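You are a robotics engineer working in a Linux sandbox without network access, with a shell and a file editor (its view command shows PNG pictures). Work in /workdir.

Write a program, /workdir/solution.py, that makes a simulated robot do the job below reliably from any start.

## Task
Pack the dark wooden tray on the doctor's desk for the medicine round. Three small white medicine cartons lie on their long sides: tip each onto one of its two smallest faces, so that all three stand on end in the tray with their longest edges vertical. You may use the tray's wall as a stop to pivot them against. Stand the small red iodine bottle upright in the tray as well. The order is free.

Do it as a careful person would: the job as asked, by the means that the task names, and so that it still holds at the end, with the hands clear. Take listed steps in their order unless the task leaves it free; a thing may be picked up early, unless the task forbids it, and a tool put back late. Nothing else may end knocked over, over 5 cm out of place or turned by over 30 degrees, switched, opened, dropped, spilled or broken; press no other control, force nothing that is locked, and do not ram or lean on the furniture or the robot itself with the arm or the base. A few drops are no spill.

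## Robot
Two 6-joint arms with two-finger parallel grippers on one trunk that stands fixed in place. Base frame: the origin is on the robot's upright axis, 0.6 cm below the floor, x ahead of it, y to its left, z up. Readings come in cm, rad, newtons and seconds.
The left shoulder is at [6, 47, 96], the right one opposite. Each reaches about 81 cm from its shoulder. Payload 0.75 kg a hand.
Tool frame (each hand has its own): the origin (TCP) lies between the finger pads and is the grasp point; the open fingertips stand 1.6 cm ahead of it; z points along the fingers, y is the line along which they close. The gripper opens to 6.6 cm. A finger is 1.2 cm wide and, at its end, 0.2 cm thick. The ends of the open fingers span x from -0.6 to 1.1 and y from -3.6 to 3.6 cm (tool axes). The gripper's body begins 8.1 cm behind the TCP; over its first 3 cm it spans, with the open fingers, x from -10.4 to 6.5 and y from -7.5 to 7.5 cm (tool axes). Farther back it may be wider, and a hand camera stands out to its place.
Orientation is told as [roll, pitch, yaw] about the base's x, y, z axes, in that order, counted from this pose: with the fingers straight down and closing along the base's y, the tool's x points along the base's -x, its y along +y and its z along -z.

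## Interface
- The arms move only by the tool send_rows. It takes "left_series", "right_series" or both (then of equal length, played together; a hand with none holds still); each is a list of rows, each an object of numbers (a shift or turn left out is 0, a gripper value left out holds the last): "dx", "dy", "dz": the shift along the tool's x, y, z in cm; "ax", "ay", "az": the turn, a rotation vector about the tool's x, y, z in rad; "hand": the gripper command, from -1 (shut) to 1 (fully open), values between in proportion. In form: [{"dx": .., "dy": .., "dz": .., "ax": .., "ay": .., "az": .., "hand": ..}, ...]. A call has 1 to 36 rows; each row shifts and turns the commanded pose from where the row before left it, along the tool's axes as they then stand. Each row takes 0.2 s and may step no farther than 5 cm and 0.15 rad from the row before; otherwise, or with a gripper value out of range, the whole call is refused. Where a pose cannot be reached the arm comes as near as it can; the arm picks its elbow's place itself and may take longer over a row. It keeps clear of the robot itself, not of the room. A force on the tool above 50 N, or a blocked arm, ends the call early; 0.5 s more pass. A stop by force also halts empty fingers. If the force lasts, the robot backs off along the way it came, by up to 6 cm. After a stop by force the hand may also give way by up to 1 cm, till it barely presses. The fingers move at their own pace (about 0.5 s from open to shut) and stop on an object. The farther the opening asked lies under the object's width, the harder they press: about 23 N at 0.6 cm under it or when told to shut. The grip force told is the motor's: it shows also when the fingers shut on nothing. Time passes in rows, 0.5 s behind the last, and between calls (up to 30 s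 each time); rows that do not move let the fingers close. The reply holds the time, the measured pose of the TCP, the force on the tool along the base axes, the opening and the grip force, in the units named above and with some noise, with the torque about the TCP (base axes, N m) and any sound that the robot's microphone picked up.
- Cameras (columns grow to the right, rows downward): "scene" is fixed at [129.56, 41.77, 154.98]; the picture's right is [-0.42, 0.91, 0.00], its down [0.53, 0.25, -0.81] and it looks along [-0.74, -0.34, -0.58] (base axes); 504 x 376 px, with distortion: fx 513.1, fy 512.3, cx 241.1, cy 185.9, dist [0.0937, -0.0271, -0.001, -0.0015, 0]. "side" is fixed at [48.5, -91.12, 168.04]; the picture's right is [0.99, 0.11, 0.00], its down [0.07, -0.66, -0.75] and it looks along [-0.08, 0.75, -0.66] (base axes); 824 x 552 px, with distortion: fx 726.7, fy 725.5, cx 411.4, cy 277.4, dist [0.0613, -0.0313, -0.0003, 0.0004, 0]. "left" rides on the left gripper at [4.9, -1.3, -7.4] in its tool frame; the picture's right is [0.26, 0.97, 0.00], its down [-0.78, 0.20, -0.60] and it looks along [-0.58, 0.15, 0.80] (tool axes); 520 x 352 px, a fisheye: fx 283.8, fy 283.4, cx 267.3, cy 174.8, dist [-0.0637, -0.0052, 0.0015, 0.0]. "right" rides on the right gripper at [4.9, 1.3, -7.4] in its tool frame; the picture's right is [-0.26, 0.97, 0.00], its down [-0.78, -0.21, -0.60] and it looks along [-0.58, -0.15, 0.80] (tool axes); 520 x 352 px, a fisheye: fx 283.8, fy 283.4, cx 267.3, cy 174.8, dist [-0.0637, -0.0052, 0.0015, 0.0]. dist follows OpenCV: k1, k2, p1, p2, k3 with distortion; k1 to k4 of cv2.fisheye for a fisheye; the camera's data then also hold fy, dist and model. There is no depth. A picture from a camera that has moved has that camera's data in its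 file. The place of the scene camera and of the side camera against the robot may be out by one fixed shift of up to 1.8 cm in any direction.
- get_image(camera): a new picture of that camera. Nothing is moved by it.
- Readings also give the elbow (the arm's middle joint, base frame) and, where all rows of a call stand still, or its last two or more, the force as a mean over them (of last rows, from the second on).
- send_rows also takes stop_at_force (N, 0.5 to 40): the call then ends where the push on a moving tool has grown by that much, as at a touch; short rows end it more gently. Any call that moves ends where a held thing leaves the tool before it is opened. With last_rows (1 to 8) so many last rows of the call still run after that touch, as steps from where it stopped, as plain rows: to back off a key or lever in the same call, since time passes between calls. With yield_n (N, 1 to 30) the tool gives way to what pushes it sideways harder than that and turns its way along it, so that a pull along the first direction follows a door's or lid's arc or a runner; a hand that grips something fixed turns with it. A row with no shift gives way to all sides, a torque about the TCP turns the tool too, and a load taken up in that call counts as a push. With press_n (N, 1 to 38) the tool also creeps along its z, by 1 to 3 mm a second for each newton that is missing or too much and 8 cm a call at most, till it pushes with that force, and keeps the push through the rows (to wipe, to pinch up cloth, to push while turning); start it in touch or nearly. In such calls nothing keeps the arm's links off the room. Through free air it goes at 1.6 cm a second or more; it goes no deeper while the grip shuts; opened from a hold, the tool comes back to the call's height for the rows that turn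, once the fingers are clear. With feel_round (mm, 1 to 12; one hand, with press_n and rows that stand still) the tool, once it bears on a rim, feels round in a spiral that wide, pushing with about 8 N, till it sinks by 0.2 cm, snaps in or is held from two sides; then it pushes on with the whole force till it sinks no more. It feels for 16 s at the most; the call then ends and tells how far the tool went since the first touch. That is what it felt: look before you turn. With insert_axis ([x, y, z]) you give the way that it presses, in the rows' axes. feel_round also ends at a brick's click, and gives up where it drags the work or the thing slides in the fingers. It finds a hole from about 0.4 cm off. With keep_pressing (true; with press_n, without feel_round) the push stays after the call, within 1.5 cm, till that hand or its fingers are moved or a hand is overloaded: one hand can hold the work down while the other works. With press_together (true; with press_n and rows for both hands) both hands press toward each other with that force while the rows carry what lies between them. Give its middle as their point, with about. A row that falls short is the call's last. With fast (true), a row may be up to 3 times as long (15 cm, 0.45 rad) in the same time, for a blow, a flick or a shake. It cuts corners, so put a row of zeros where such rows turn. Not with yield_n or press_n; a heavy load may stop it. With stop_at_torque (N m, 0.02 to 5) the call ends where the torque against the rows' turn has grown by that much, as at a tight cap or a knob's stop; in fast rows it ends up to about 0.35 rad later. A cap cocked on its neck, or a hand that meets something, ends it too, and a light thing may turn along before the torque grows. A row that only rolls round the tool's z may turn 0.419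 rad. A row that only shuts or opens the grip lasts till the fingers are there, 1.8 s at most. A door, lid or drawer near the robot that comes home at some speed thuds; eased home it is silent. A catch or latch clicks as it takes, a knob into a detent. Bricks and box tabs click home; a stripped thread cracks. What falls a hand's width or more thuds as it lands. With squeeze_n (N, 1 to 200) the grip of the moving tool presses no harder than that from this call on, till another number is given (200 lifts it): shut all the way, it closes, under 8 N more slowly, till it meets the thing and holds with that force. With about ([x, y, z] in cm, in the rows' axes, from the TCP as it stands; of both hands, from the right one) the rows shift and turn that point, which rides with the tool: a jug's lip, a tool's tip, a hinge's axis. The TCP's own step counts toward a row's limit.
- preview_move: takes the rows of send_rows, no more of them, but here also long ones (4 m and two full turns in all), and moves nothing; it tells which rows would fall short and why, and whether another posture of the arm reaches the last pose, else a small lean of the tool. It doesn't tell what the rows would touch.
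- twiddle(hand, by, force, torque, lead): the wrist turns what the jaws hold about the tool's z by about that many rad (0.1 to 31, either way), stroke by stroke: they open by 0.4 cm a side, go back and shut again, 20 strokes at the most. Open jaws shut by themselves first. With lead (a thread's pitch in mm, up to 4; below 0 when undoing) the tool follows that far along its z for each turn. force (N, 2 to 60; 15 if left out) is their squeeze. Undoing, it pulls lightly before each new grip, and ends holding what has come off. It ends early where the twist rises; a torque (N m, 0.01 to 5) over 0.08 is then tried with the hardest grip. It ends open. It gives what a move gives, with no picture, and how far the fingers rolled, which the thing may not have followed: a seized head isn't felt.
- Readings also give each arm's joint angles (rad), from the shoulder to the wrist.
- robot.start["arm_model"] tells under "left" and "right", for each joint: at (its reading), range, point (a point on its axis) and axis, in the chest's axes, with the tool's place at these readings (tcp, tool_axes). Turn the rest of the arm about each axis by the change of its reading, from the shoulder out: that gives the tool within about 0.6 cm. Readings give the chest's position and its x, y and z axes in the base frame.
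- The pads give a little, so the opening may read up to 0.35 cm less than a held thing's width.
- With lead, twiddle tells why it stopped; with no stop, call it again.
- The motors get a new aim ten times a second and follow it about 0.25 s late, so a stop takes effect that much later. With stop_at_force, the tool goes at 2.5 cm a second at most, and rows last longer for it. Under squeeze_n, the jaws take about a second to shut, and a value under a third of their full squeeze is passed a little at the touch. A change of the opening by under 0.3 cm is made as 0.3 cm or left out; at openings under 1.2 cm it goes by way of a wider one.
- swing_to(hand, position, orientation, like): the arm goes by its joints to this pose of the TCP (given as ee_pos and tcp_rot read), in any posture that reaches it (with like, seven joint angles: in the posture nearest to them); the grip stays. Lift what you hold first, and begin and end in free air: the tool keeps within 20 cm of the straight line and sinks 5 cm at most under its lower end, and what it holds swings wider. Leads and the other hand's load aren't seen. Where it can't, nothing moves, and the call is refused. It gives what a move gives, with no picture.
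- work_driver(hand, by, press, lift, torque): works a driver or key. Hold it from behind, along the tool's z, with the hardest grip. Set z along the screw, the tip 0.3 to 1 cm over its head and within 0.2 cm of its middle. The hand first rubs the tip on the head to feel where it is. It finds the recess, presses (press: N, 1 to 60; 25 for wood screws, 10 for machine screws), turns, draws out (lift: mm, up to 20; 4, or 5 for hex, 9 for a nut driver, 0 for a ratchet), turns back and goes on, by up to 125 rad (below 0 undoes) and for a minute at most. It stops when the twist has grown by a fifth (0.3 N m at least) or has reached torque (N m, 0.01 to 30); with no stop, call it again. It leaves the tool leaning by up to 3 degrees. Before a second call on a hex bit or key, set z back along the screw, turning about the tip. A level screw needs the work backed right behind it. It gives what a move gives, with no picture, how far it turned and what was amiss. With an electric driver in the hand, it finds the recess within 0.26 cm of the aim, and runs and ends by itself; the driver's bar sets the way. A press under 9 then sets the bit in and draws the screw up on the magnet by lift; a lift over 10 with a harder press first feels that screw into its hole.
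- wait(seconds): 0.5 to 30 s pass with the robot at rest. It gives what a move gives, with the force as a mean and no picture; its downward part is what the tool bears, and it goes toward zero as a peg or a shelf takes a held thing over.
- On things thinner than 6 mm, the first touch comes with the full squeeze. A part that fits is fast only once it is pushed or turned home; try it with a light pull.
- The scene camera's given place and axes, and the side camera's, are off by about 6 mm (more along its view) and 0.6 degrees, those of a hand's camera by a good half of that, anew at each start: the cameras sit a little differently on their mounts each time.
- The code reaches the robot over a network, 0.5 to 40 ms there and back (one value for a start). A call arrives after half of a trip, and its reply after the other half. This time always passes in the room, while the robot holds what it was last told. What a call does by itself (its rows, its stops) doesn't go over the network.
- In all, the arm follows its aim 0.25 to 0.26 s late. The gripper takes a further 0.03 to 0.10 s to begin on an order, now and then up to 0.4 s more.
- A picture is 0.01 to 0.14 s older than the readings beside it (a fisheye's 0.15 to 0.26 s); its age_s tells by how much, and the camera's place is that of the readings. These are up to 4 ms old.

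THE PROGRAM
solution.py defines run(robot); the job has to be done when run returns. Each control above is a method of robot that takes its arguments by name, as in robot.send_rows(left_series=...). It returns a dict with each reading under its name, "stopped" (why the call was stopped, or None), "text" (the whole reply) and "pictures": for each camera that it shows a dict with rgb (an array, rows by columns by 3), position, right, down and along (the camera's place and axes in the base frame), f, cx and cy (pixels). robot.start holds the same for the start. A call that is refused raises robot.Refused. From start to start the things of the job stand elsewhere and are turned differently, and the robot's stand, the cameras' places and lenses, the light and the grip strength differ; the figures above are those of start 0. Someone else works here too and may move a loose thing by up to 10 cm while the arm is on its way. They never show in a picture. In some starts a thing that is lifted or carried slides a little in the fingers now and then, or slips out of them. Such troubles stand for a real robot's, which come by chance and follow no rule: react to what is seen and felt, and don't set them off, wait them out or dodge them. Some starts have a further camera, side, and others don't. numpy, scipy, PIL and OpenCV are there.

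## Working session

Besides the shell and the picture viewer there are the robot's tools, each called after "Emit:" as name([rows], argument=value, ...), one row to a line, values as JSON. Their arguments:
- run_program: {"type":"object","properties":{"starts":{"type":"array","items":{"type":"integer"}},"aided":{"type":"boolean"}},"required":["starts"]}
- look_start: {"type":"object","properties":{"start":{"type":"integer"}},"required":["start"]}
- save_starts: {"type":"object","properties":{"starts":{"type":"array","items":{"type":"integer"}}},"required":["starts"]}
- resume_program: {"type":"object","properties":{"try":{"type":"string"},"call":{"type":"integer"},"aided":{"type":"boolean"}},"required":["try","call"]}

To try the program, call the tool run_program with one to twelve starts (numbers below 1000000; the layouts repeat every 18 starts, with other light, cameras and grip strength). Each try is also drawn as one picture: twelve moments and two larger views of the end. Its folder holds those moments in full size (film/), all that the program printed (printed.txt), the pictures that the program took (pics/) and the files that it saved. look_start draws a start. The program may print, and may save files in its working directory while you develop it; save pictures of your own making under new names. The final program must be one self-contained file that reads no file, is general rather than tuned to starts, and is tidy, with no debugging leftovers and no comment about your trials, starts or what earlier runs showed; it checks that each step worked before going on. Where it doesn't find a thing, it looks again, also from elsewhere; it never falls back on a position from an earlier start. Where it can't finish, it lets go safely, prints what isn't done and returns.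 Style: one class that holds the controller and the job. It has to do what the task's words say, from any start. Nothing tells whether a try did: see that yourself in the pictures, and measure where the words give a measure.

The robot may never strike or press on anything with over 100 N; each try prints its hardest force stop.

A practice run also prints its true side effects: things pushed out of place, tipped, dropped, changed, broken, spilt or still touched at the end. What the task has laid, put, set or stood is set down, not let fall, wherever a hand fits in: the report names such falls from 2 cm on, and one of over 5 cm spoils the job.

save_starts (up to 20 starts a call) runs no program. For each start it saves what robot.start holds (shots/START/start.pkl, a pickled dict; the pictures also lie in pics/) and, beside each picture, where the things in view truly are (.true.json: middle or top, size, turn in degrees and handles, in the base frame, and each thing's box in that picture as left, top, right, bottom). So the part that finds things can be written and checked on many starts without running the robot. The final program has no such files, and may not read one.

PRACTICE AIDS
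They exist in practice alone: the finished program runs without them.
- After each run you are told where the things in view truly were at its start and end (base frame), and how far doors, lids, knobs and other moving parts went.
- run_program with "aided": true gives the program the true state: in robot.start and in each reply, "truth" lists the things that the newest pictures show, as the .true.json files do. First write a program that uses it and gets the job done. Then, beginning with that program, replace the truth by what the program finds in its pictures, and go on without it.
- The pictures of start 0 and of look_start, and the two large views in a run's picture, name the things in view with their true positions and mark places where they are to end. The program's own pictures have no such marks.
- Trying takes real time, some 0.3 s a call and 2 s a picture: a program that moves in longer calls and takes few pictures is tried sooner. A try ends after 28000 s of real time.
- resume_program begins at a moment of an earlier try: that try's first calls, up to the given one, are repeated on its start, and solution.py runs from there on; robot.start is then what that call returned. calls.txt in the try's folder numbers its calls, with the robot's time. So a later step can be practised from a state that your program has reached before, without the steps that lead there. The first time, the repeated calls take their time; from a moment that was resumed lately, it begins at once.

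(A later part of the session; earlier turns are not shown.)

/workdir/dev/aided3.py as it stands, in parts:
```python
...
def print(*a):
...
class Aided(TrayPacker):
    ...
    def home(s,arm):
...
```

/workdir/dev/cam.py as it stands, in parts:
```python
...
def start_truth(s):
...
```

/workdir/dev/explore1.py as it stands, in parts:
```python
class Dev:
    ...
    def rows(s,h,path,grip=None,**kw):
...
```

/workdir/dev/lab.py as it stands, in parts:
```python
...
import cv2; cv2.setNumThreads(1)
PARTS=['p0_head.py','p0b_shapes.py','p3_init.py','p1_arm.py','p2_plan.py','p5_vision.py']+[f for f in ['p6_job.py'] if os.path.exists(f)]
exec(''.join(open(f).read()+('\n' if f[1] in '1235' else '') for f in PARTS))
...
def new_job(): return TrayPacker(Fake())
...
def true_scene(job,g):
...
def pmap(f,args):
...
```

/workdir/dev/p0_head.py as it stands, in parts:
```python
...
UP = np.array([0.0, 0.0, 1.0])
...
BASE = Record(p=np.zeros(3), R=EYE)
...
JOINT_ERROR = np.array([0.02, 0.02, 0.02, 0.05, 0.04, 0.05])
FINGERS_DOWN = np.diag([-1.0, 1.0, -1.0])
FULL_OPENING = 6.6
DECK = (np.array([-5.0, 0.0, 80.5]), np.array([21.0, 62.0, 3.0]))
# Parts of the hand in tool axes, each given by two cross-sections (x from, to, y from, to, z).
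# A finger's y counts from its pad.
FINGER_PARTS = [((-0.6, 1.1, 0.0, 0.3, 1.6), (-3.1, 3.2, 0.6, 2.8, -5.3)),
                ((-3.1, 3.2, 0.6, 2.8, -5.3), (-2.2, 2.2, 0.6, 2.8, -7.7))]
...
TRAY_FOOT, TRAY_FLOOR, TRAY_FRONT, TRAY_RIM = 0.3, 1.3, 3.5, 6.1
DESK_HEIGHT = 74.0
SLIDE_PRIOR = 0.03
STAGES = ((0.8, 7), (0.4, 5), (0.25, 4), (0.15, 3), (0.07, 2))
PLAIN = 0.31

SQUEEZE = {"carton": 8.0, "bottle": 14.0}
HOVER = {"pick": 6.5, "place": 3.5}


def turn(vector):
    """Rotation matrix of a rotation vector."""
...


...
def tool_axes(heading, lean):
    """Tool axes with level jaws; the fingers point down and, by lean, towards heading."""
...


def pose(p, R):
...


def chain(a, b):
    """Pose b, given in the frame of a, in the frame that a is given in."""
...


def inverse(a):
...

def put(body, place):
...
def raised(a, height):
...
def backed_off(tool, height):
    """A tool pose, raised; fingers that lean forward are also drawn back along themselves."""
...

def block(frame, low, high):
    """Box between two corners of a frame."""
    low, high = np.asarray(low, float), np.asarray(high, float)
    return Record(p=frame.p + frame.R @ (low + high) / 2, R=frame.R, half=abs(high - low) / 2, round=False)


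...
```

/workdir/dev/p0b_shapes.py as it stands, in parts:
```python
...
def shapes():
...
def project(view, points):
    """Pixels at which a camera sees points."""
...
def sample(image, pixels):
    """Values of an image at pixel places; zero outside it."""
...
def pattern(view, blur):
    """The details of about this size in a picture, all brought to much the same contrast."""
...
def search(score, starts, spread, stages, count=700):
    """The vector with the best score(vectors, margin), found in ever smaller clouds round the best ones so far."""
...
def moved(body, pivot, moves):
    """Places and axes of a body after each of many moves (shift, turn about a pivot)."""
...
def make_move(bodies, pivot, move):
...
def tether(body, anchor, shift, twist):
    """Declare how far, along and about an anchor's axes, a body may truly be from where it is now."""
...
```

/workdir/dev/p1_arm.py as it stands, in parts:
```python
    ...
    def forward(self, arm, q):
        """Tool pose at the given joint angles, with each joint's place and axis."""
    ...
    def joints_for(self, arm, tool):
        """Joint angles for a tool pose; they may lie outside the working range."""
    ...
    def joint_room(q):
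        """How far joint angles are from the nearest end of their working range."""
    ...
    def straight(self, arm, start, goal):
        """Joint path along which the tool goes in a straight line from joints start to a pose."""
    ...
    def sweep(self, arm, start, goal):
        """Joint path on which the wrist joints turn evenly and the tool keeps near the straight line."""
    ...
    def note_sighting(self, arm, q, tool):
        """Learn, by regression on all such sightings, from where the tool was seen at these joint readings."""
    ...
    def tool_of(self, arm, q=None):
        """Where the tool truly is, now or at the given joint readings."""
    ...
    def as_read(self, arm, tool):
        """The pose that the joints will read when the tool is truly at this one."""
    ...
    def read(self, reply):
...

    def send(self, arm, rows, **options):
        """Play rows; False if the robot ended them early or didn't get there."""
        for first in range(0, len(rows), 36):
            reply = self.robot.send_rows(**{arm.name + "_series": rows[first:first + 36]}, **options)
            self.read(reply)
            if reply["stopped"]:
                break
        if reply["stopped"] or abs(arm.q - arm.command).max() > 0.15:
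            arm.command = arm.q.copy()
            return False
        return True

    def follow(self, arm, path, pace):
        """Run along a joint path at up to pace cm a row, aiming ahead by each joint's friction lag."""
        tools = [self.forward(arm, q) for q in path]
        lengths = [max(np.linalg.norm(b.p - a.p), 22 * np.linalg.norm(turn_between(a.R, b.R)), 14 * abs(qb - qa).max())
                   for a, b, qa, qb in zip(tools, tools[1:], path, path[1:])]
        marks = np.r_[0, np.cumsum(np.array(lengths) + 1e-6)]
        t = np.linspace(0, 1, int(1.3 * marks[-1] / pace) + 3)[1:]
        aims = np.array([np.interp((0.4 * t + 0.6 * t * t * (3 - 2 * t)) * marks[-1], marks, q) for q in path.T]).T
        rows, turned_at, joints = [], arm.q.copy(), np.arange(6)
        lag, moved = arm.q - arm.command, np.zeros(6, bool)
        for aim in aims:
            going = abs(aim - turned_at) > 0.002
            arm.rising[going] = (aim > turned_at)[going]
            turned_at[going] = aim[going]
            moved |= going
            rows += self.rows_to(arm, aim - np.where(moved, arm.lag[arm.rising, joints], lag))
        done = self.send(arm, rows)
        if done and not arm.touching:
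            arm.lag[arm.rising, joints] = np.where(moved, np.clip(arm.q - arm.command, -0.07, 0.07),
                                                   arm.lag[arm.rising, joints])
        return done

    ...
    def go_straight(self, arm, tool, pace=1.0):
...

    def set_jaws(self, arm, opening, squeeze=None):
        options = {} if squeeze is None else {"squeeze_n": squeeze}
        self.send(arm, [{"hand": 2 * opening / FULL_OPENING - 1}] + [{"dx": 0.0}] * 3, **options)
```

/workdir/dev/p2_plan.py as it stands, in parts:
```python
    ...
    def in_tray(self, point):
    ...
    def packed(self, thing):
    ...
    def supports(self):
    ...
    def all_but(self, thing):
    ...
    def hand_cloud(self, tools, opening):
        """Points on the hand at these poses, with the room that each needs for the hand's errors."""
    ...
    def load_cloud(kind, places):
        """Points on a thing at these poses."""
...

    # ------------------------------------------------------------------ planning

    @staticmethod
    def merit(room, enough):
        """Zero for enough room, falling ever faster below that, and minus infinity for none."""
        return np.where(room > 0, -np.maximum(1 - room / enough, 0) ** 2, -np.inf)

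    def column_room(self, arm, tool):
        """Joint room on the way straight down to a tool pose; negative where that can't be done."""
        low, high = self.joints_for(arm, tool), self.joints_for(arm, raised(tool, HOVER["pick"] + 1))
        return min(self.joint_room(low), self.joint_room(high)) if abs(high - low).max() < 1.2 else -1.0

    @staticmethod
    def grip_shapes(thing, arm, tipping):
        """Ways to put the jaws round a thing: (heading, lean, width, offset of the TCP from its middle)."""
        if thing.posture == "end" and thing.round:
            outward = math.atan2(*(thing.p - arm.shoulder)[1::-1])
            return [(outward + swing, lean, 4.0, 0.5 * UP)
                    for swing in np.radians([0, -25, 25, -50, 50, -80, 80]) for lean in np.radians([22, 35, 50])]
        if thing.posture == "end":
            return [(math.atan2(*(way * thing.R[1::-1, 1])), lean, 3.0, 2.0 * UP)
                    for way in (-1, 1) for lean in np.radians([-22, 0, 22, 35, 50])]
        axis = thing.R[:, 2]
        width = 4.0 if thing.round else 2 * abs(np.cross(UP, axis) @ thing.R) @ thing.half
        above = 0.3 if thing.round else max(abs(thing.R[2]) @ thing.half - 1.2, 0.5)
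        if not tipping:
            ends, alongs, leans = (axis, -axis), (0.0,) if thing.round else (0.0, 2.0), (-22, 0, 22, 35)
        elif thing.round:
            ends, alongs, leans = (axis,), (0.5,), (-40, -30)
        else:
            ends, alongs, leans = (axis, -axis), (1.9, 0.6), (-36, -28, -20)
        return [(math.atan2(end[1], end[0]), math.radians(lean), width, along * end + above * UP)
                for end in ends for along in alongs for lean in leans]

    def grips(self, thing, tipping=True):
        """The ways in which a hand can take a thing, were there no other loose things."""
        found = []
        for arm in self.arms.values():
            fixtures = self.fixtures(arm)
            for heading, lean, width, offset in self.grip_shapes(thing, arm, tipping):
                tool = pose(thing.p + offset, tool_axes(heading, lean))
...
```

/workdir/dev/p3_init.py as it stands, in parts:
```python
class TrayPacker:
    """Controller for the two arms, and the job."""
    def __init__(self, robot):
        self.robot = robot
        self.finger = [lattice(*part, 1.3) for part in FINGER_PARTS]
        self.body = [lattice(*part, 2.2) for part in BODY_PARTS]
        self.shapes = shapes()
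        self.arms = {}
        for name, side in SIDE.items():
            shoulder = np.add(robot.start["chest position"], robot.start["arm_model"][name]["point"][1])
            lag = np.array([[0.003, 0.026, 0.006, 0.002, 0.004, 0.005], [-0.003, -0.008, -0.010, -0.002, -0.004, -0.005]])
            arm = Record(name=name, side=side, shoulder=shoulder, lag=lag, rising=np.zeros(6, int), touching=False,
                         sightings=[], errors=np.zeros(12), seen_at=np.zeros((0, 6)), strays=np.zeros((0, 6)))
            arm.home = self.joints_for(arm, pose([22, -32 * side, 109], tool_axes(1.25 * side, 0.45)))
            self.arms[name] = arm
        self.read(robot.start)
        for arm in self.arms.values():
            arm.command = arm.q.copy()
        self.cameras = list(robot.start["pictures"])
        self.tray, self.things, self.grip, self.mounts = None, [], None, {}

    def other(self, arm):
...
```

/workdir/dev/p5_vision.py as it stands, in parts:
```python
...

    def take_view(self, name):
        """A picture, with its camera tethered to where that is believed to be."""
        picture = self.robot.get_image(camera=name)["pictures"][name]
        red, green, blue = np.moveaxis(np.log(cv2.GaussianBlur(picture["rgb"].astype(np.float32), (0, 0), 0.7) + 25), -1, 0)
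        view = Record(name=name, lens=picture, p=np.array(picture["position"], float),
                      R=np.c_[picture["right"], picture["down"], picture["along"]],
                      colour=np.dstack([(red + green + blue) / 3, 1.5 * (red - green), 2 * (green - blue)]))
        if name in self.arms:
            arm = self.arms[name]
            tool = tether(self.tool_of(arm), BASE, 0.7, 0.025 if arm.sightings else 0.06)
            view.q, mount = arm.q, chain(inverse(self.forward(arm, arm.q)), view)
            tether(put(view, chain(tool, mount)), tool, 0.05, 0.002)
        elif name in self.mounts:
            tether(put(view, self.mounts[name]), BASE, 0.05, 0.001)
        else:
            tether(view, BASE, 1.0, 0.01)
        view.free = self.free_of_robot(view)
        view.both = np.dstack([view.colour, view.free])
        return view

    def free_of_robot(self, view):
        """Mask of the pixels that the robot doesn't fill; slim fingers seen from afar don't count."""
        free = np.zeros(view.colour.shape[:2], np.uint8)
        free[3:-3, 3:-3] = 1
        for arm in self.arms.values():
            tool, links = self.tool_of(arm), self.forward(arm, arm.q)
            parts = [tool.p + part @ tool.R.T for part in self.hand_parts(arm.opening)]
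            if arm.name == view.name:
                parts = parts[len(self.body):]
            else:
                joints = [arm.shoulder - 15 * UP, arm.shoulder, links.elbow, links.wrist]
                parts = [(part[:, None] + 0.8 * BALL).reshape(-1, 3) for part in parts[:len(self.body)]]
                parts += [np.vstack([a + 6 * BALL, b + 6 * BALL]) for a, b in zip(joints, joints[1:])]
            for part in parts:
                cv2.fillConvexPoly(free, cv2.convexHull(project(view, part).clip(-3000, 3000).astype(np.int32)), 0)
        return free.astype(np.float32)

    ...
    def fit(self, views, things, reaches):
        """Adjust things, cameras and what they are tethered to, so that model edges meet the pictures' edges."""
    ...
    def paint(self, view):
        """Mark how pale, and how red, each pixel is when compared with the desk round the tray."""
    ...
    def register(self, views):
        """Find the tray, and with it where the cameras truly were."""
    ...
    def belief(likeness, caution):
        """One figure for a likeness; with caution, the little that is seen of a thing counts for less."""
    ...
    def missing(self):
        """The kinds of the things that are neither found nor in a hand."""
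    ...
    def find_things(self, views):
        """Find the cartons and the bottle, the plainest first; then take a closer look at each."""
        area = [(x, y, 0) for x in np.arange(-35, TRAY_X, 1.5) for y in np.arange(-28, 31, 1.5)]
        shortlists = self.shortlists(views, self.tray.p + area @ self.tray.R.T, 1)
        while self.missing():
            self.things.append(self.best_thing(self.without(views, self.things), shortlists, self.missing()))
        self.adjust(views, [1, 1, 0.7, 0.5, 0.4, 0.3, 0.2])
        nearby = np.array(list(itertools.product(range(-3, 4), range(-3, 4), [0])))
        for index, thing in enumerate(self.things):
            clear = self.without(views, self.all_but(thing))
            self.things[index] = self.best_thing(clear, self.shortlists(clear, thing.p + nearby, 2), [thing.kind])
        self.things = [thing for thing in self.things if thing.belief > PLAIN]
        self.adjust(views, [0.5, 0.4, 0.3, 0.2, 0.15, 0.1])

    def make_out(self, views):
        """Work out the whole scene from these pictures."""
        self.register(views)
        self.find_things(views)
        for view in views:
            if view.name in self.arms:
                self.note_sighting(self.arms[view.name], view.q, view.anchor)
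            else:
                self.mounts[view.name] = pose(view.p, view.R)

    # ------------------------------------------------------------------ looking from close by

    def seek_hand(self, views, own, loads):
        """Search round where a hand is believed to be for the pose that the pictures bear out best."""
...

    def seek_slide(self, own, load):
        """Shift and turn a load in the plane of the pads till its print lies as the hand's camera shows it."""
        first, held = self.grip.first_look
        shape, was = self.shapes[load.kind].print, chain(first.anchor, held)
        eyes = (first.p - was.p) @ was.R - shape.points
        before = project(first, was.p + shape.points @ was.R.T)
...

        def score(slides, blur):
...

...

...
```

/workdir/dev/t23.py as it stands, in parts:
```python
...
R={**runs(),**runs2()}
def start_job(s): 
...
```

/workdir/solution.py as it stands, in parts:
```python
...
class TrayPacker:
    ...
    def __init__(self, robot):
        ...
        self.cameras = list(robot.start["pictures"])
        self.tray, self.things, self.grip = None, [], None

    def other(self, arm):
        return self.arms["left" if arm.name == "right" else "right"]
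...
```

```bash
cd /workdir/dev && mkdir -p old && cp p*.py old/ && python - <<'EOF'
s=open('p2_plan.py').read()
i=s.index("    # ------------------------------------------------------------------ planning")
s=s[:i]+'''    # ------------------------------------------------------------------ planning

    @staticmethod
    def merit(room, enough):
        """Zero for enough room, falling ever faster below that, and minus infinity for none."""
        return np.where(room > 0, -np.maximum(1 - room / enough, 0) ** 2, -np.inf)

    def pose_merit(self, arm, tool):
        """Merit of a tool pose by the joints' room on the way down to it, and by earlier setbacks there."""
        low, high = (self.joints_for(arm, raised(tool, height)) - arm.errors[:6] * JOINT_ERROR for height in (0, 7.5))
        if abs(high - low).max() > 1.2:
            return -np.inf
        setbacks = sum(np.linalg.norm(tool.p - other.p) < 2 and abs(tool.R - other.R).max() < 0.3 for other in self.setbacks)
        return self.merit(min(self.joint_room(low), self.joint_room(high)), 0.25) - setbacks

    @staticmethod
    def grip_shapes(thing, arm):
        """Ways to put the jaws round a thing: (heading, lean, width, offset of the TCP from its middle, merit)."""
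        if thing.posture == "end" and thing.round:
            outward = math.atan2(*(thing.p - arm.shoulder)[1::-1])
            return [(outward + swing, lean, 4.0, 0.5 * UP, 0)
                    for swing in np.radians([0, -25, 25, -50, 50, -80, 80]) for lean in np.radians([10, 22, 35, 50])]
        if thing.posture == "end":
            return [(math.atan2(*(way * thing.R[1::-1, 1])), lean, 3.0, 2.0 * UP, 0)
                    for way in (-1, 1) for lean in np.radians([-22, 0, 22, 35, 50])]
        if thing.round:
            width, holds = 4.0, [(0.5, 0.3, 0), (-1.0, 0.3, -0.5), (0.0, 0.9, -0.5)]
        else:
            width, top = (3.0, 2.5) if thing.posture == "side" else (5.0, 1.5)
            holds = [(1.9, max(top - 1.2, 0.5), 0), (0.6, max(top - 1.2, 0.5), 0), (1.9, top - 0.3, -1), (0.0, top - 0.3, -1),
                     (3.0, top - 0.8, -1), (-2.5, top - 0.8, -1)]
        return [(math.atan2(end[1], end[0]), lean, width, (thing.R[:, 2] if thing.round else end) * along + above * UP, merit)
                for end in (thing.R[:, 2], -thing.R[:, 2]) for along, above, merit in holds
                for lean in np.radians([-44, -36, -28, -20, 0, 20])]

    def grips(self, thing):
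        """The ways in which a hand can take a thing, were there no other loose things."""
        found = []
        for arm in self.arms.values():
            fixtures = self.fixtures(arm)
            for heading, lean, width, offset, merit in self.grip_shapes(thing, arm):
                tool = pose(thing.p + offset, tool_axes(heading, lean))
                merit += self.pose_merit(arm, tool)
                if np.isinf(merit) or self.room(self.hand_cloud([tool], width), self.supports())[0] < -0.4:
                    continue
                for opening in {min(width + gap, FULL_OPENING) for gap in (1.3, 1.9, 2.6, 3.6)}:
                    cloud = self.hand_cloud([tool, raised(tool, 3), backed_off(tool, 3), backed_off(tool, HOVER["pick"])],
                                            opening)
                    found.append(Record(arm=arm, thing=thing, tool=tool, width=width, opening=opening, cloud=cloud,
                                        room=self.room(cloud, fixtures).min(), merit=merit,
                                        held=chain(inverse(tool), thing)))
        return found

    def grip_merit(self, grip, others, give):
        """Merit of a grip among loose things, which the hand's margin may overlap by give."""
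        room = min(grip.room, self.room(grip.cloud, others).min()) + give
        return grip.merit + 3 * self.merit(min(room, (grip.opening - grip.width) / 2 - 0.3), 1.4)

    @staticmethod
    def lean_for(grip, upright):
        """The hand's lean at which what it holds is upright, or else lies level."""
        x, _, z = FINGERS_DOWN @ grip.held.R[:, 2]
        lean = math.atan2(x, z) + (0 if upright else math.pi / 2)
        return lean if upright and grip.thing.round else (lean + 1.3) % math.pi - 1.3

    def set_down(self, grip, upright, x, y, heading):
        """The tool's pose, and the thing, when what a grip holds is lowered onto a spot."""
        axes = tool_axes(heading, self.lean_for(grip, upright))
        thing = Record(**{**vars(grip.thing), "R": axes @ grip.held.R, "p": np.array([x, y, self.tray.p[2]])})
        thing.posture = "end" if upright else "flat" if grip.width > 4.5 else "side"
        depth = thing.half[2 if upright else 0] if thing.round else abs(thing.R[2]) @ thing.half
        thing.p[2] += TRAY_FLOOR * self.in_tray(thing.p) + depth
        return Record(tool=pose(thing.p - axes @ grip.held.p, axes), thing=thing, upright=upright, spot=(x, y, heading))

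    def places(self, grip, upright):
        """The ways to stand in the tray, or lay down anywhere, what a grip holds, were there no other loose things."""
        arm, found = grip.arm, []
        if not -0.8 < self.lean_for(grip, upright) < 1.35:
            return None
        spots = [self.tray.p + self.tray.R @ [across, along, 0]
                 for across in (5.5, 2.0, -1.5, -5.0) for along in np.linspace(-10.5, 10.5, 7)]
        for spot, swing in itertools.product(spots + ([] if upright else self.desk_spots), np.radians(range(-60, 61, 15))):
            place = self.set_down(grip, upright, *spot[:2], math.atan2(*(spot - arm.shoulder)[1::-1]) + swing)
            place.merit = self.pose_merit(arm, place.tool) - 0.1 * abs(swing)
            place.merit += 0.02 * (spot - self.tray.p) @ self.tray.R[:, 0] * (1 if upright else -1)
            if np.isfinite(place.merit):
                found.append(place)
        if not found:
            return None
        return Record(options=found, solids=self.fixtures(arm), supports=self.supports(),
                      hand=self.hand_cloud([place.tool for place in found], min(grip.width + 3.0, FULL_OPENING)),
                      load=self.load_cloud(grip.thing.kind, [place.thing for place in found]),
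                      hand_lift=0.0 if upright else 2.0)

    def best_places(self, places, others, count):
        """The best few of these places, each at another spot, among the given loose things: (merit, place)."""
        if places is None:
            return []
        rooms = np.minimum(self.room(places.hand, places.solids + others),
                           self.room(places.hand, places.supports) + places.hand_lift)
        merits = (np.array([place.merit for place in places.options]) + 3 * self.merit(rooms, 2.0)
                  + 2 * self.merit(self.room(places.load, places.solids) - 1.0, 1.5)
                  + 2 * self.merit(self.room(places.load, others) - 1.0, 3.5))
        best = {}
        for index in np.argsort(-merits):
            if np.isfinite(merits[index]) and len(best) < count:
                best.setdefault(places.options[index].spot[:2], (merits[index], places.options[index]))
        return list(best.values())

    def route(self, arm, start, goal, opening, grip):
        """The lowest clear joint path from joints start up, across and down to a tool pose, or None."""
        begin, goal = self.forward(arm, start), self.as_read(arm, goal)
        solids = self.fixtures(arm) + self.supports() + self.all_but(grip and grip.thing)
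        for enough, rise in itertools.product((1.5, 0.3), (0, 2, 4, 6, 9, 12, 16, 20)):
            level = min(begin.p[2], goal.p[2]) + rise
            up = self.straight(arm, start, raised(begin, max(level - begin.p[2], 0)))
            down = self.straight(arm, self.joints_for(arm, goal), raised(goal, max(level - goal.p[2], 0)))[::-1]
            across = self.sweep(arm, up[-1], down[0])
            path = np.vstack([up, across[1:], down[1:]])
            if min(self.joint_room(q) for q in path) < min(self.joint_room(start), 0) - 0.1:
                continue
            tools = [self.tool_of(arm, q) for q in across]
            rooms = self.room(self.hand_cloud(tools, opening), solids)
            if grip:
                loads = self.load_cloud(grip.thing.kind, [chain(tool, grip.held) for tool in tools])
                rooms = np.minimum(rooms, self.room(loads, solids) - 0.5)
            if rooms.min() >= enough:
                return path
        return None

    def can_travel(self, grip, place):
        """Whether there is a way to a grip and from there to a place."""
        arm, start = grip.arm, grip.arm.q
        if grip is not self.grip:
            if self.route(arm, start, backed_off(grip.tool, HOVER["pick"]), grip.opening, None) is None:
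                return False
            start = self.joints_for(arm, self.as_read(arm, raised(grip.tool, HOVER["pick"])))
        return self.route(arm, start, raised(place.tool, HOVER["place"]), grip.width, grip) is not None

    def best_grips(self, grips, others, give):
        """Of the grips that differ only in their opening or by a half turn, the best: (key, merit, grip)."""
        best = {}
        for grip in grips:
            key = grip.arm.name, grip.width, *np.round([self.lean_for(grip, True), *grip.held.p], 1)
            merit = self.grip_merit(grip, others, give) if grip is not self.grip else 0.0
            if merit > best.get(key, (key, -np.inf))[1]:
                best[key] = key, merit, grip
        return sorted(best.values(), key=lambda option: -option[1])

    def plan_packing(self, choices, places, give):
        """Beam search over orders, grips and places: the first (grip, place) of the best way on, or None."""
        beam, ways = [Record(merit=0.0, todo=choices, done=[thing for thing in self.things if self.packed(thing)], first=None)], []
        while beam:
            grown = []
            for way in beam:
                for choice in way.todo[:1] if self.grip and not way.first else way.todo:
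                    rest = [other for other in way.todo if other is not choice]
                    others = [other.thing for other in rest] + way.done
                    for key, merit, grip in self.best_grips(choice.tipping, others, give)[:8]:
                        if key not in places:
                            places[key] = self.places(grip, True)
                        grown += [Record(merit=way.merit + merit + more, todo=rest, done=way.done + [place.thing],
                                         first=way.first or (grip, place))
                                  for more, place in self.best_places(places[key], others, 8)]
            beam = self.spread(grown)
            ways = beam + ways
        firsts = {id(way.first): way.first for way in ways}
        return next((first for first in firsts.values() if self.can_travel(*first)), None)

    @staticmethod
    def spread(ways):
        """The best ways, but few of those that have the same things left, and one for each set of spots."""
        kept = {}
        for way in sorted(ways, key=lambda way: -way.merit):
            group = kept.setdefault(tuple(id(choice) for choice in way.todo), {})
            if len(group) < 10:
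                group.setdefault(frozenset(tuple(thing.p[:2].round()) for thing in way.done), way)
        return sorted((way for group in kept.values() for way in group.values()), key=lambda way: -way.merit)

    def plan_relaying(self, choices, give):
        """A (grip, place) that lays a thing down where there is room to tip it, or None."""
        for choice in choices[:1] if self.grip else choices:
            others = self.all_but(choice.thing)
            for _, _, grip in self.best_grips(choice.grips, others, give)[:6]:
                for _, place in self.best_places(self.places(grip, False), others, 4):
                    if self.best_grips(self.choice(place.thing).tipping, others, -0.3) and self.can_travel(grip, place):
                        return grip, place
        return None

    def choice(self, thing, grips=None):
        """A thing with its grips, and those of them with which it can be stood up."""
        grips = grips or self.grips(thing)
        return Record(thing=thing, grips=grips, tipping=[grip for grip in grips if -0.4 < self.lean_for(grip, True) < 1.35])

    def next_step(self):
        """The (grip, place) to go on with, or None; tight grips are taken only where there are no others."""
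        choices = [self.choice(self.grip.thing, [self.grip])] if self.grip else []
        choices += [self.choice(thing) for thing in self.things if not self.packed(thing)]
        places = {}
        for give in (0.0, 0.5, 1.0):
            step = self.plan_packing(choices, places, give) or self.plan_relaying(choices, give)
            if step:
                return step
        return None
'''
open('p2_plan.py','w').write(s)

s=open('p3_init.py').read()
s=s.replace('''            arm.home = self.joints_for(arm, pose([22, -32 * side, 109], tool_axes(1.25 * side, 0.45)))
''','''            arm.home, *arm.lookouts = (self.joints_for(arm, pose([x, y * side, z], tool_axes(heading * side, lean)))
                                       for x, y, z, heading, lean in LOOKOUTS)
''')
s=s.replace('''        self.tray, self.things, self.grip, self.mounts = None, [], None, {}
''','''        self.tray, self.things, self.grip = None, [], None
        self.mounts, self.desk_spots, self.setbacks, self.wary = {}, [], [], True
''')
open('p3_init.py','w').write(s)
s=open('p0_head.py').read()
s=s.replace('''FULL_OPENING = 6.6
''','''FULL_OPENING = 6.6
# Poses (x, y, z, heading, lean) from which the right hand overlooks the desk; the first is its home.
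LOOKOUTS = [(22, -32, 109, 1.25, 0.45), (40, -26, 114, 1.6, 0.1), (22, -10, 114, 0.55, 0.3),
            (46, -18, 110, 2.0, 0.0), (32, -14, 112, 0.6, 0.0)]
''')
s=s.replace("SLIDE_PRIOR = 0.03\nSTAGES = ((0.8, 7), (0.4, 5), (0.25, 4), (0.15, 3), (0.07, 2))\nPLAIN = 0.31\n","# The least belief with which a thing counts as found, and as still in its place.\nFOUND, IN_PLACE = 0.31, 0.22\n")
open('p0_head.py','w').write(s)

s=open('p5_vision.py').read()
i=s.index("    def seek_slide(")
s=s[:i]+'''    def follow_load(self, own):
        """Find how the load has slid in the fingers since the last look, by where its print now lies."""
        grip, tool = self.grip, own.anchor
        load, shape, last = grip.thing, self.shapes[grip.thing.kind].print, grip.last_view
        was = chain(last.anchor, grip.held)
        eyes, before = (last.p - was.p) @ was.R - shape.points, project(last, was.p + shape.points @ was.R.T)
        shown = (eyes * shape.normals).sum(axis=1) > 0.4 * np.linalg.norm(eyes, axis=1)
        shown &= sample(last.free, before) > 0.99
        ways = np.kron(np.eye(2), tool.R.T) * np.c_[[1, 0.25, 1, 0.06, 0.25, 0.08]]

        def score(slides, blur):
            places, axes = moved(load, tool.p, slides @ ways)
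            now = project(own, np.float32(places[:, None] + shape.points[shown] @ axes.transpose(0, 2, 1)))
            old, new = sample(pattern(last, blur), before[shown]), sample(pattern(own, blur), now)
            return (new @ old / np.sqrt(old @ old * (new * new).sum(axis=1) + 1e-6)
                    - 0.03 * np.log(1 + (slides ** 2).sum(axis=1) / 0.3 ** 2))

        put(load, chain(tool, grip.held))
        best = search(score, np.zeros(6), np.ones(6), ((0.8, 7), (0.4, 5), (0.25, 4), (0.15, 3), (0.07, 2)), 1200)
        make_move([load], tool.p, best @ ways)
        grip.held, grip.last_view = chain(inverse(tool), load), own

    def shows(self, views, body, least):
        likeness = sum(self.likeness(view, body.kind, body.p[None], body.R[None], 0.5) for view in views)
        return self.belief(likeness, 0.3)[0] > least

    def track(self, arm, cameras, target=None):
        """Find anew, by what stands around, where a hand is. False if the things are not where they were."""
        views = [self.take_view(name) for name in cameras]
        own, loads = views[cameras.index(arm.name)], [self.grip.thing] if self.grip else []
        for view in views:
            self.paint(view)
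        tether(self.tray, BASE, 0.05, 0.002)
        for thing in self.things:
            tether(thing, self.tray, 0.15, 0.02)
        for load in loads:
            self.follow_load(own)
            tether(load, own.anchor, [0.3, 0.2, 0.3], 0.03)
        self.seek_hand(views, own, loads)
        self.fit(views, [self.tray] + self.things + loads, [0.5, 0.4, 0.3, 0.2, 0.15, 0.1])
        for load in loads:
            self.grip.held = chain(inverse(own.anchor), load)
        if target and not self.shows([own], target, IN_PLACE):
            return False
        if self.wary and len(views) > 1 and not all(self.shows(views, body, IN_PLACE) for body in [self.tray] + self.things):
            self.wary = False
            return False
        self.note_sighting(arm, own.q, own.anchor)
        return True
'''
s=s.replace("thing.belief > PLAIN","thing.belief > FOUND")
s=s.replace('''        """Work out the whole scene from these pictures."""
        self.register(views)
        self.find_things(views)
''','''        """Work out the whole scene from these pictures; False if they don't show the tray."""
        self.register(views)
        self.find_things(views)
        if not self.shows(views, self.tray, FOUND):
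            self.tray, self.things = None, []
            return False
''').replace('''                self.mounts[view.name] = pose(view.p, view.R)
''','''                self.mounts[view.name] = pose(view.p, view.R)
        return True
''')
s=s.replace('''    def take_view(self, name):
        """A picture, with its camera tethered to where that is believed to be."""''','''    def take_view(self, name, hide_load=False):
        """A picture, with its camera tethered to where that is believed to be."""''').replace("self.free_of_robot(view)","self.free_of_robot(view, hide_load)").replace("def free_of_robot(self, view):","def free_of_robot(self, view, hide_load):")
s=s.replace('''            for part in parts:
                cv2.fill''','''            if hide_load and self.grip and self.grip.arm is arm:
                load = chain(tool, self.grip.held)
                parts.append(load.p + 1.2 * self.shapes[self.grip.thing.kind].points @ load.R.T)
            for part in parts:
                cv2.fill''')
open('p5_vision.py','w').write(s)

s=open('p1_arm.py').read()
i=s.index("    def send("); j=s.index("    def follow(")
s=s[:i]+'''    def send(self, arm, rows, **options):
        """Play rows; False if the robot refused them, ended them early or didn't get there."""
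        done = True
        for first in range(0, len(rows), 36):
            try:
                reply = self.robot.send_rows(**{arm.name + "_series": rows[first:first + 36]}, **options)
                self.read(reply)
                done = not reply["stopped"]
            except self.robot.Refused:
                done = False
            if not done:
                break
        if not done or abs(arm.q - arm.command).max() > 0.15:
            arm.command = arm.q.copy()
            return False
        return True

'''+s[j:]
i=s.index("    def set_jaws(")
s=s[:i]+'''    def settle(self, arm, tool):
        """Go straight to a pose and make up for what friction leaves of the way; False if that fails."""
        for pace in (0.8, 0.4, 0.4):
            if np.linalg.norm(self.tool_of(arm).p - tool.p) < 0.3:
                break
            if not self.go_straight(arm, tool, pace):
                return False
        return np.linalg.norm(self.tool_of(arm).p - tool.p) < 0.9

    def travel(self, arm, tool):
        """Go to a pose by a clear route, gently when carrying; False if there is none or the arm is stopped."""
        grip = self.grip if self.grip and self.grip.arm is arm else None
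        path = self.route(arm, arm.q, tool, arm.opening, grip)
        return path is not None and self.follow(arm, path, 2.0 if grip else 3.0)

    def set_jaws(self, arm, opening, **options):
        self.send(arm, [{"hand": 2 * opening / FULL_OPENING - 1}] + [{"dx": 0.0}] * 3, **options)
'''
open('p1_arm.py','w').write(s)
EOF
cat > p6_job.py <<'EOF'
    # ------------------------------------------------------------------ the job

    def withdraw(self, arm):
        """Take a hand up and home, and open it if it is empty."""
        if abs(arm.q - arm.home).max() > 0.1:
            if self.tray:
                self.go_straight(arm, raised(self.tool_of(arm), 3), 1.5)
            if not (self.tray and self.travel(arm, self.tool_of(arm, arm.home))):
                tool = self.tool_of(arm)
                self.go_straight(arm, raised(tool, max(DESK_HEIGHT + 24 - tool.p[2], 0)), 1.5)
                self.follow(arm, self.sweep(arm, arm.q, arm.home), 3.0)
        if arm.opening < FULL_OPENING - 0.3 and not (self.still_held() and self.grip.arm is arm):
            self.set_jaws(arm, FULL_OPENING)

    def look_round(self, lookouts):
        """Pictures from each hand at some of its lookouts and at home, and from the fixed cameras."""
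        views = []
        for arm in self.arms.values():
            for q in arm.lookouts[lookouts] + [arm.home]:
                self.follow(arm, self.sweep(arm, arm.q, q), 2.0 if self.grip else 3.5)
                views.append(self.take_view(arm.name, hide_load=True))
        return views + [self.take_view(name, hide_load=True) for name in self.cameras if name not in self.arms]

    def survey(self):
        """Find the tray and the things, from further lookouts if one is missed. False if there is no tray."""
        for arm in self.arms.values():
            self.withdraw(arm)
        for lookouts in (slice(0, 2), slice(2, 4), slice(0, 4)):
            views = self.look_round(lookouts)
            self.still_held()
            if self.make_out(views) and not self.missing():
                break
        self.desk_spots = self.desk_spots or [thing.p for thing in self.things if not self.in_tray(thing.p)]
        return self.tray is not None

    def still_held(self):
        """Whether a load is still between the fingers, once these have had time to shut further."""
        if self.grip:
            self.send(self.grip.arm, [{"dx": 0.0}] * 3)
            if self.grip.arm.opening < 1.0:
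                self.grip = None
        return self.grip is not None

    def reach_for(self, grip):
        """Put the open fingers round a thing, looking at it twice on the way; False if that fails."""
        arm, thing = grip.arm, grip.thing
        self.set_jaws(arm, grip.opening)
        if not self.travel(arm, backed_off(grip.tool, HOVER["pick"])):
            return False
        for cameras, heights in ((self.cameras, (HOVER["pick"], 2.5)), ([arm.name], (2.5, 0.0))):
            if not self.track(arm, cameras, thing):
                return False
            grip.tool = chain(thing, inverse(grip.held))
            if not all(self.settle(arm, backed_off(grip.tool, height)) for height in heights):
                self.go_straight(arm, backed_off(grip.tool, HOVER["pick"]))
                return False
        return True

    def pick_up(self, grip):
        """Take a thing and lift it; False if it is not held in the end."""
        arm, thing = grip.arm, grip.thing
        if not self.reach_for(grip):
            self.setbacks.append(grip.tool)
            return False
        tool = self.tool_of(arm)
        self.set_jaws(arm, 0.0, squeeze_n=SQUEEZE[thing.kind])
        if abs(arm.opening - grip.width + 0.1) > 0.6:
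            self.setbacks.append(grip.tool)
            self.set_jaws(arm, grip.opening)
            self.go_straight(arm, backed_off(grip.tool, HOVER["pick"]))
            return False
        grip.held = squared(chain(inverse(tool), thing), thing)
        grip.last_view = self.take_view(arm.name)
        self.grip, self.things, self.wary = grip, self.all_but(thing), True
        self.go_straight(arm, raised(tool, HOVER["pick"]))
        if self.still_held():
            self.follow_load(self.take_view(arm.name))
        return self.grip is not None

    def lower(self, arm, tool):
        """Lower the load till it bears and the hand stays behind its aim; False if that is not near this pose."""
        self.settle(arm, raised(tool, 1.6))
        arm.touching, borne = True, False
        for height in np.arange(1.0, -3.0, -0.4):
            going = self.go_straight(arm, raised(tool, height), 0.4)
            rest = self.tool_of(arm).p[2] - tool.p[2]
            borne = rest - height > 0.7
            if borne or not going:
                break
        arm.touching = False
        return borne and rest < 1.5

    def release(self, arm, thing):
        """Open the fingers and take them up and off a thing that has been set down."""
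        tool = self.tool_of(arm)
        arm.touching = True
        self.set_jaws(arm, min(self.grip.width + 3.0, FULL_OPENING))
        arm.touching, self.grip, self.wary = False, None, True
        self.things.append(thing)
        self.go_straight(arm, raised(tool, 4.5))

    def put_down(self, place):
        """Carry the load to a place and set it down there, unless something is amiss on the way."""
        grip, arm = self.grip, self.grip.arm
        arrived = self.travel(arm, raised(place.tool, HOVER["place"]))
        if not self.still_held() or arrived and not self.track(arm, self.cameras):
            return
        exact = self.set_down(grip, place.upright, *place.spot)
        unslid = np.linalg.norm(exact.tool.p - place.tool.p) < 1.2 and abs(exact.tool.R - place.tool.R).max() < 0.15
        if arrived and unslid and self.settle(arm, raised(exact.tool, HOVER["place"])) and self.lower(arm, exact.tool):
            self.release(arm, exact.thing)
        elif unslid:
            self.setbacks.append(place.tool)

    def put_back(self):
        """Set the load down where it was taken from."""
        grip, arm = self.grip, self.grip.arm
        if self.tray:
            self.travel(arm, raised(grip.tool, HOVER["pick"]))
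        else:
            self.follow(arm, self.sweep(arm, arm.q, self.joints_for(arm, raised(grip.tool, 12))), 2.0)
        self.lower(arm, grip.tool)
        self.release(arm, put(grip.thing, chain(self.tool_of(arm), grip.held)))

    def undone(self):
        if not self.tray:
            return ["the tray was not found"]
        return ([f"a {kind} was not found" for kind in self.missing()]
                + [f"a {thing.kind} doesn't stand in the tray" for thing in self.things if not self.packed(thing)])

    def pack(self):
        """Look, take one thing a step further, and so on till the pictures show all of them standing in the tray."""
        for rounds_left in range(MOST_ROUNDS, -1, -1):
            step = self.survey() and rounds_left and self.next_step()
            if not step and not self.grip:
                break
            if step and not self.grip and self.pick_up(step[0]):
                step = self.next_step()
            if step and self.grip:
                self.put_down(step[1])
            elif self.grip:
                self.put_back()
        for arm in self.arms.values():
            self.withdraw(arm)
        undone = self.undone()
        print("Not done: " + "; ".join(undone) if undone else "All three cartons and the bottle stand in the tray.")


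def run(robot):
    TrayPacker(robot).pack()
EOF
python - <<'EOF'
s=open('/workdir/dev/p0_head.py').read()
s=s.replace('''HOVER = {"pick": 6.5, "place": 3.5}
''','''HOVER = {"pick": 6.5, "place": 3.5}
MOST_ROUNDS = 20
''')
s=s.replace('''def block(frame''','''def squared(held, thing):
    """A thing's pose in the tool's frame, once the closing pads have centred it and turned it square."""
    if thing.round:
        axis = held.R[:, 2]
        wanted = axis * [1, 0, 1]
    else:
        axis = held.R[:, np.argmax(abs(held.R[1]))]
        wanted = axis * [0, 1, 0]
    return pose(held.p * [1, 0, 1], turn(np.cross(axis, wanted) / np.linalg.norm(wanted)) @ held.R)


def block(frame''')
open('/workdir/dev/p0_head.py','w').write(s)
EOF
cat > t36.py <<'EOF'
from t23 import *
from cam import start_truth
def desc(job,g,pl):
    l=chain(inverse(job.tray),pl.thing).p; lean=np.degrees(np.arctan2(np.hypot(*g.tool.R[:2,2])*np.sign(g.tool.R[2,0]),-g.tool.R[2,2]))
    return f"{g.thing.kind[0]}{g.thing.posture[0]}{g.arm.name[0].upper()} l{lean:.0f} o{g.opening:.1f} m{g.merit:.1f} ({l[0]:.0f},{l[1]:.0f}){'' if pl.upright else ' RELAY'}"
def setup(s):
    job=start_job(s); true_scene(job,[dict(truth=start_truth(s))]); job.desk_spots=[t.p for t in job.things]
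    for a in job.arms.values(): a.q=a.home
    return job
def play(job):
    out=[]
    for _ in range(8):
        st=job.next_step()
        if not st: break
        g,pl=st; out.append(desc(job,g,pl)); job.things=job.all_but(g.thing)+[pl.thing]
    return all(job.packed(t) for t in job.things),out
def one(s):
    job=setup(s); t0=time.time(); ok,out=play(job)
    return f"{s} {ok} {time.time()-t0:.0f}s "+' | '.join(out)
if __name__=='__main__':
    j=new_job(); print([round(j.joint_room(q),2) for a in j.arms.values() for q in [a.home]+a.lookouts])
    pmap(one,range(18))
EOF
python t36.py
```

```text
[np.float64(0.73), np.float64(0.29), np.float64(0.54), np.float64(0.07), np.float64(0.27), np.float64(0.73), np.float64(0.29), np.float64(0.54), np.float64(0.07), np.float64(0.27)]multiprocessing.pool.RemoteTraceback: 
"""
Traceback (most recent call last):
  File "/workdir/dev/t36.py", line 18, in one
    job=setup(s); t0=time.time(); ok,out=play(job)
  File "/workdir/dev/t36.py", line 7, in setup
    job=start_job(s); true_scene(job,[dict(truth=start_truth(s))]); job.desk_spots=[t.p for t in job.things]
                      ~~~~~~~~~~^^^^^^^^^^^^^^^^^^^^^^^^^^^^^^^^^^
  File "/workdir/dev/lab.py", line 20, in true_scene
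    seen=truth(g); T=[t for t in seen if t['name']=='wooden tray']
  File "/workdir/dev/lab.py", line 18, in truth
    def truth(g): return list({tuple(t['centre']):t for e in g for t in e['truth']}.values())
                                     ~^^^^^^^^^^
KeyError: 'centre'
"""

The above exception was the direct cause of the following exception:

Traceback (most recent call last):
  File "/workdir/dev/t36.py", line 22, in <module>
    pmap(one,range(18))
    ~~~~^^^^^^^^^^^^^^^
  File "/workdir/dev/lab.py", line 52, in pmap
    for o in p.imap(f,args):
             ~~~~~~^^^^^^^^
KeyError: 'centre'
```

```bash
cd /workdir/dev && sed -i "s/dict(truth=start_truth(s))/dict(truth=[t for t in start_truth(s) if 'centre' in t])/" t36.py && python t36.py 2>&1 | tail -20
```

```text
    job=start_job(s); true_scene(job,[dict(truth=[t for t in start_truth(s) if 'centre' in t])]); job.desk_spots=[t.p for t in job.things]
                      ~~~~~~~~~~^^^^^^^^^^^^^^^^^^^^^^^^^^^^^^^^^^^^^^^^^^^^^^^^^^^^^^^^^^^^^^^^
  File "/workdir/dev/lab.py", line 24, in true_scene
    h=t['foot_top_z'][1]-t['foot_top_z'][0]; yaw=math.radians(t['yaw'])
      ~^^^^^^^^^^^^^^
KeyError: 'foot_top_z'
"""

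The above exception was the direct cause of the following exception:

Traceback (most recent call last):
  File "/workdir/dev/t36.py", line 22, in <module>
    pmap(one,range(18))
    ~~~~^^^^^^^^^^^^^^^
  File "/workdir/dev/lab.py", line 52, in pmap
    for o in p.imap(f,args):
             ~~~~~~^^^^^^^^
KeyError: 'foot_top_z'
```

```bash
cd /workdir/dev && sed -i "s/if 'centre' in t\])\])/if 'centre' in t and t['name'][:3] in('med','iod','woo')])])/" t36.py && python t36.py 2>&1 | tail -20
```

```text
[np.float64(0.73), np.float64(0.29), np.float64(0.54), np.float64(0.07), np.float64(0.27), np.float64(0.73), np.float64(0.29), np.float64(0.54), np.float64(0.07), np.float64(0.27)]
0 True 8s csL l20 o6.6 m-0.7 (2,-4) | beL l-35 o6.6 m0.0 (2,7) | csL l28 o6.6 m-0.3 (-5,4) | csR l20 o6.6 m0.0 (-5,-7)
1 True 12s csR l44 o6.6 m0.0 (2,-7) | beL l-35 o6.6 m0.0 (6,7) | csL l28 o6.6 m0.0 (-5,7) | csR l20 o6.6 m-0.4 (-5,-0)
2 True 9s csL l44 o6.6 m-0.1 (6,7) | beL l-50 o6.6 m0.0 (-2,0) | csL l20 o5.6 m-0.7 (-5,7) | csR l44 o6.6 m0.0 (-5,-7)
3 True 13s beL l-22 o6.6 m0.0 (6,7) | csR l44 o6.6 m0.0 (6,-7) | csR l20 o6.6 m0.0 (-5,-4) | csL l36 o5.6 m0.0 (-5,7)
4 True 12s csR l28 o6.6 m-1.0 (6,-4) | csL l28 o6.6 m-0.0 (-5,-4) | beL l-35 o6.6 m0.0 (6,7) | csL l20 o5.6 m0.0 (-5,7)
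5 True 10s csL l28 o6.6 m-0.1 (6,4) | csR l28 o6.6 m0.0 (6,-7) | beL l-10 o6.6 m0.0 (-5,7) | csR l20 o4.3 m0.0 (-5,-4)
6 True 8s csR l28 o5.6 m-0.1 (6,-4) | csL l44 o6.6 m0.0 (2,4) | beL l-22 o6.6 m0.0 (-5,7) | csR l20 o4.3 m-1.2 (-5,-7)
7 True 9s csR l28 o5.6 m-0.0 (-5,3) | csR l44 o6.6 m0.0 (5,-7) | beL l-10 o6.6 m0.0 (2,10) | csR l20 o6.6 m0.0 (-5,-7)
8 True 9s beR l-35 o6.6 m-0.0 (6,-7) | csR l44 o6.6 m0.0 (2,-0) | csR l28 o6.6 m0.0 (-5,-7) | csR l20 o6.6 m0.0 (-5,7)
9 True 10s csR l28 o6.6 m0.0 (6,-4) | csR l20 o6.6 m-0.0 (-5,-7) | beL l-35 o6.6 m0.0 (6,7) | csR l36 o6.6 m0.0 (-5,7)
10 True 8s csR l20 o5.6 m0.0 (2,4) | csR l44 o6.6 m-0.0 (6,-7) | beL l-22 o6.6 m0.0 (-5,7) | csL l36 o6.6 m0.0 (-5,-4)
11 True 11s csR l20 o6.6 m-0.1 (6,0) | beL l-22 o6.6 m0.0 (-2,7) | csR l36 o6.6 m0.0 (-2,-7) | csR l44 o6.6 m-0.0 (-5,-0)
12 True 12s csR l28 o6.6 m0.0 (6,-4) | csL l28 o6.6 m-0.1 (5,7) | beL l-10 o6.6 m0.0 (-5,7) | csR l20 o6.6 m-0.8 (-5,-4)
13 True 8s csL l44 o5.6 m-0.0 (2,3) | csR l44 o6.6 m-0.3 (-2,-7) | csL l36 o6.6 m0.0 (-5,0) | beL l-22 o6.6 m0.0 (-5,7)
14 True 12s csR l28 o6.6 m0.0 (6,-7) | csR l36 o6.6 m0.0 (2,3) | csR l20 o6.6 m-0.3 (-5,-3) | beL l-10 o6.6 m0.0 (-5,7)
15 True 7s csR l20 o5.6 m0.0 (2,7) | csR l28 o6.6 m-1.0 (6,-3) | csR l20 o6.6 m-0.9 (-5,-7) | beL l-22 o6.6 m0.0 (-5,7)
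16 True 11s beL l-22 o6.6 m0.0 (6,7) | csR l28 o6.6 m0.0 (6,-3) | csL l44 o6.6 m-0.3 (-5,-7) | csL l20 o6.6 m-0.0 (-5,3)
17 True 9s csR l28 o6.6 m-0.0 (-5,3) | csR l44 o6.6 m0.0 (5,-7) | csR l20 o6.6 m0.0 (-5,-7) | beL l-10 o6.6 m0.0 (-5,10)
```

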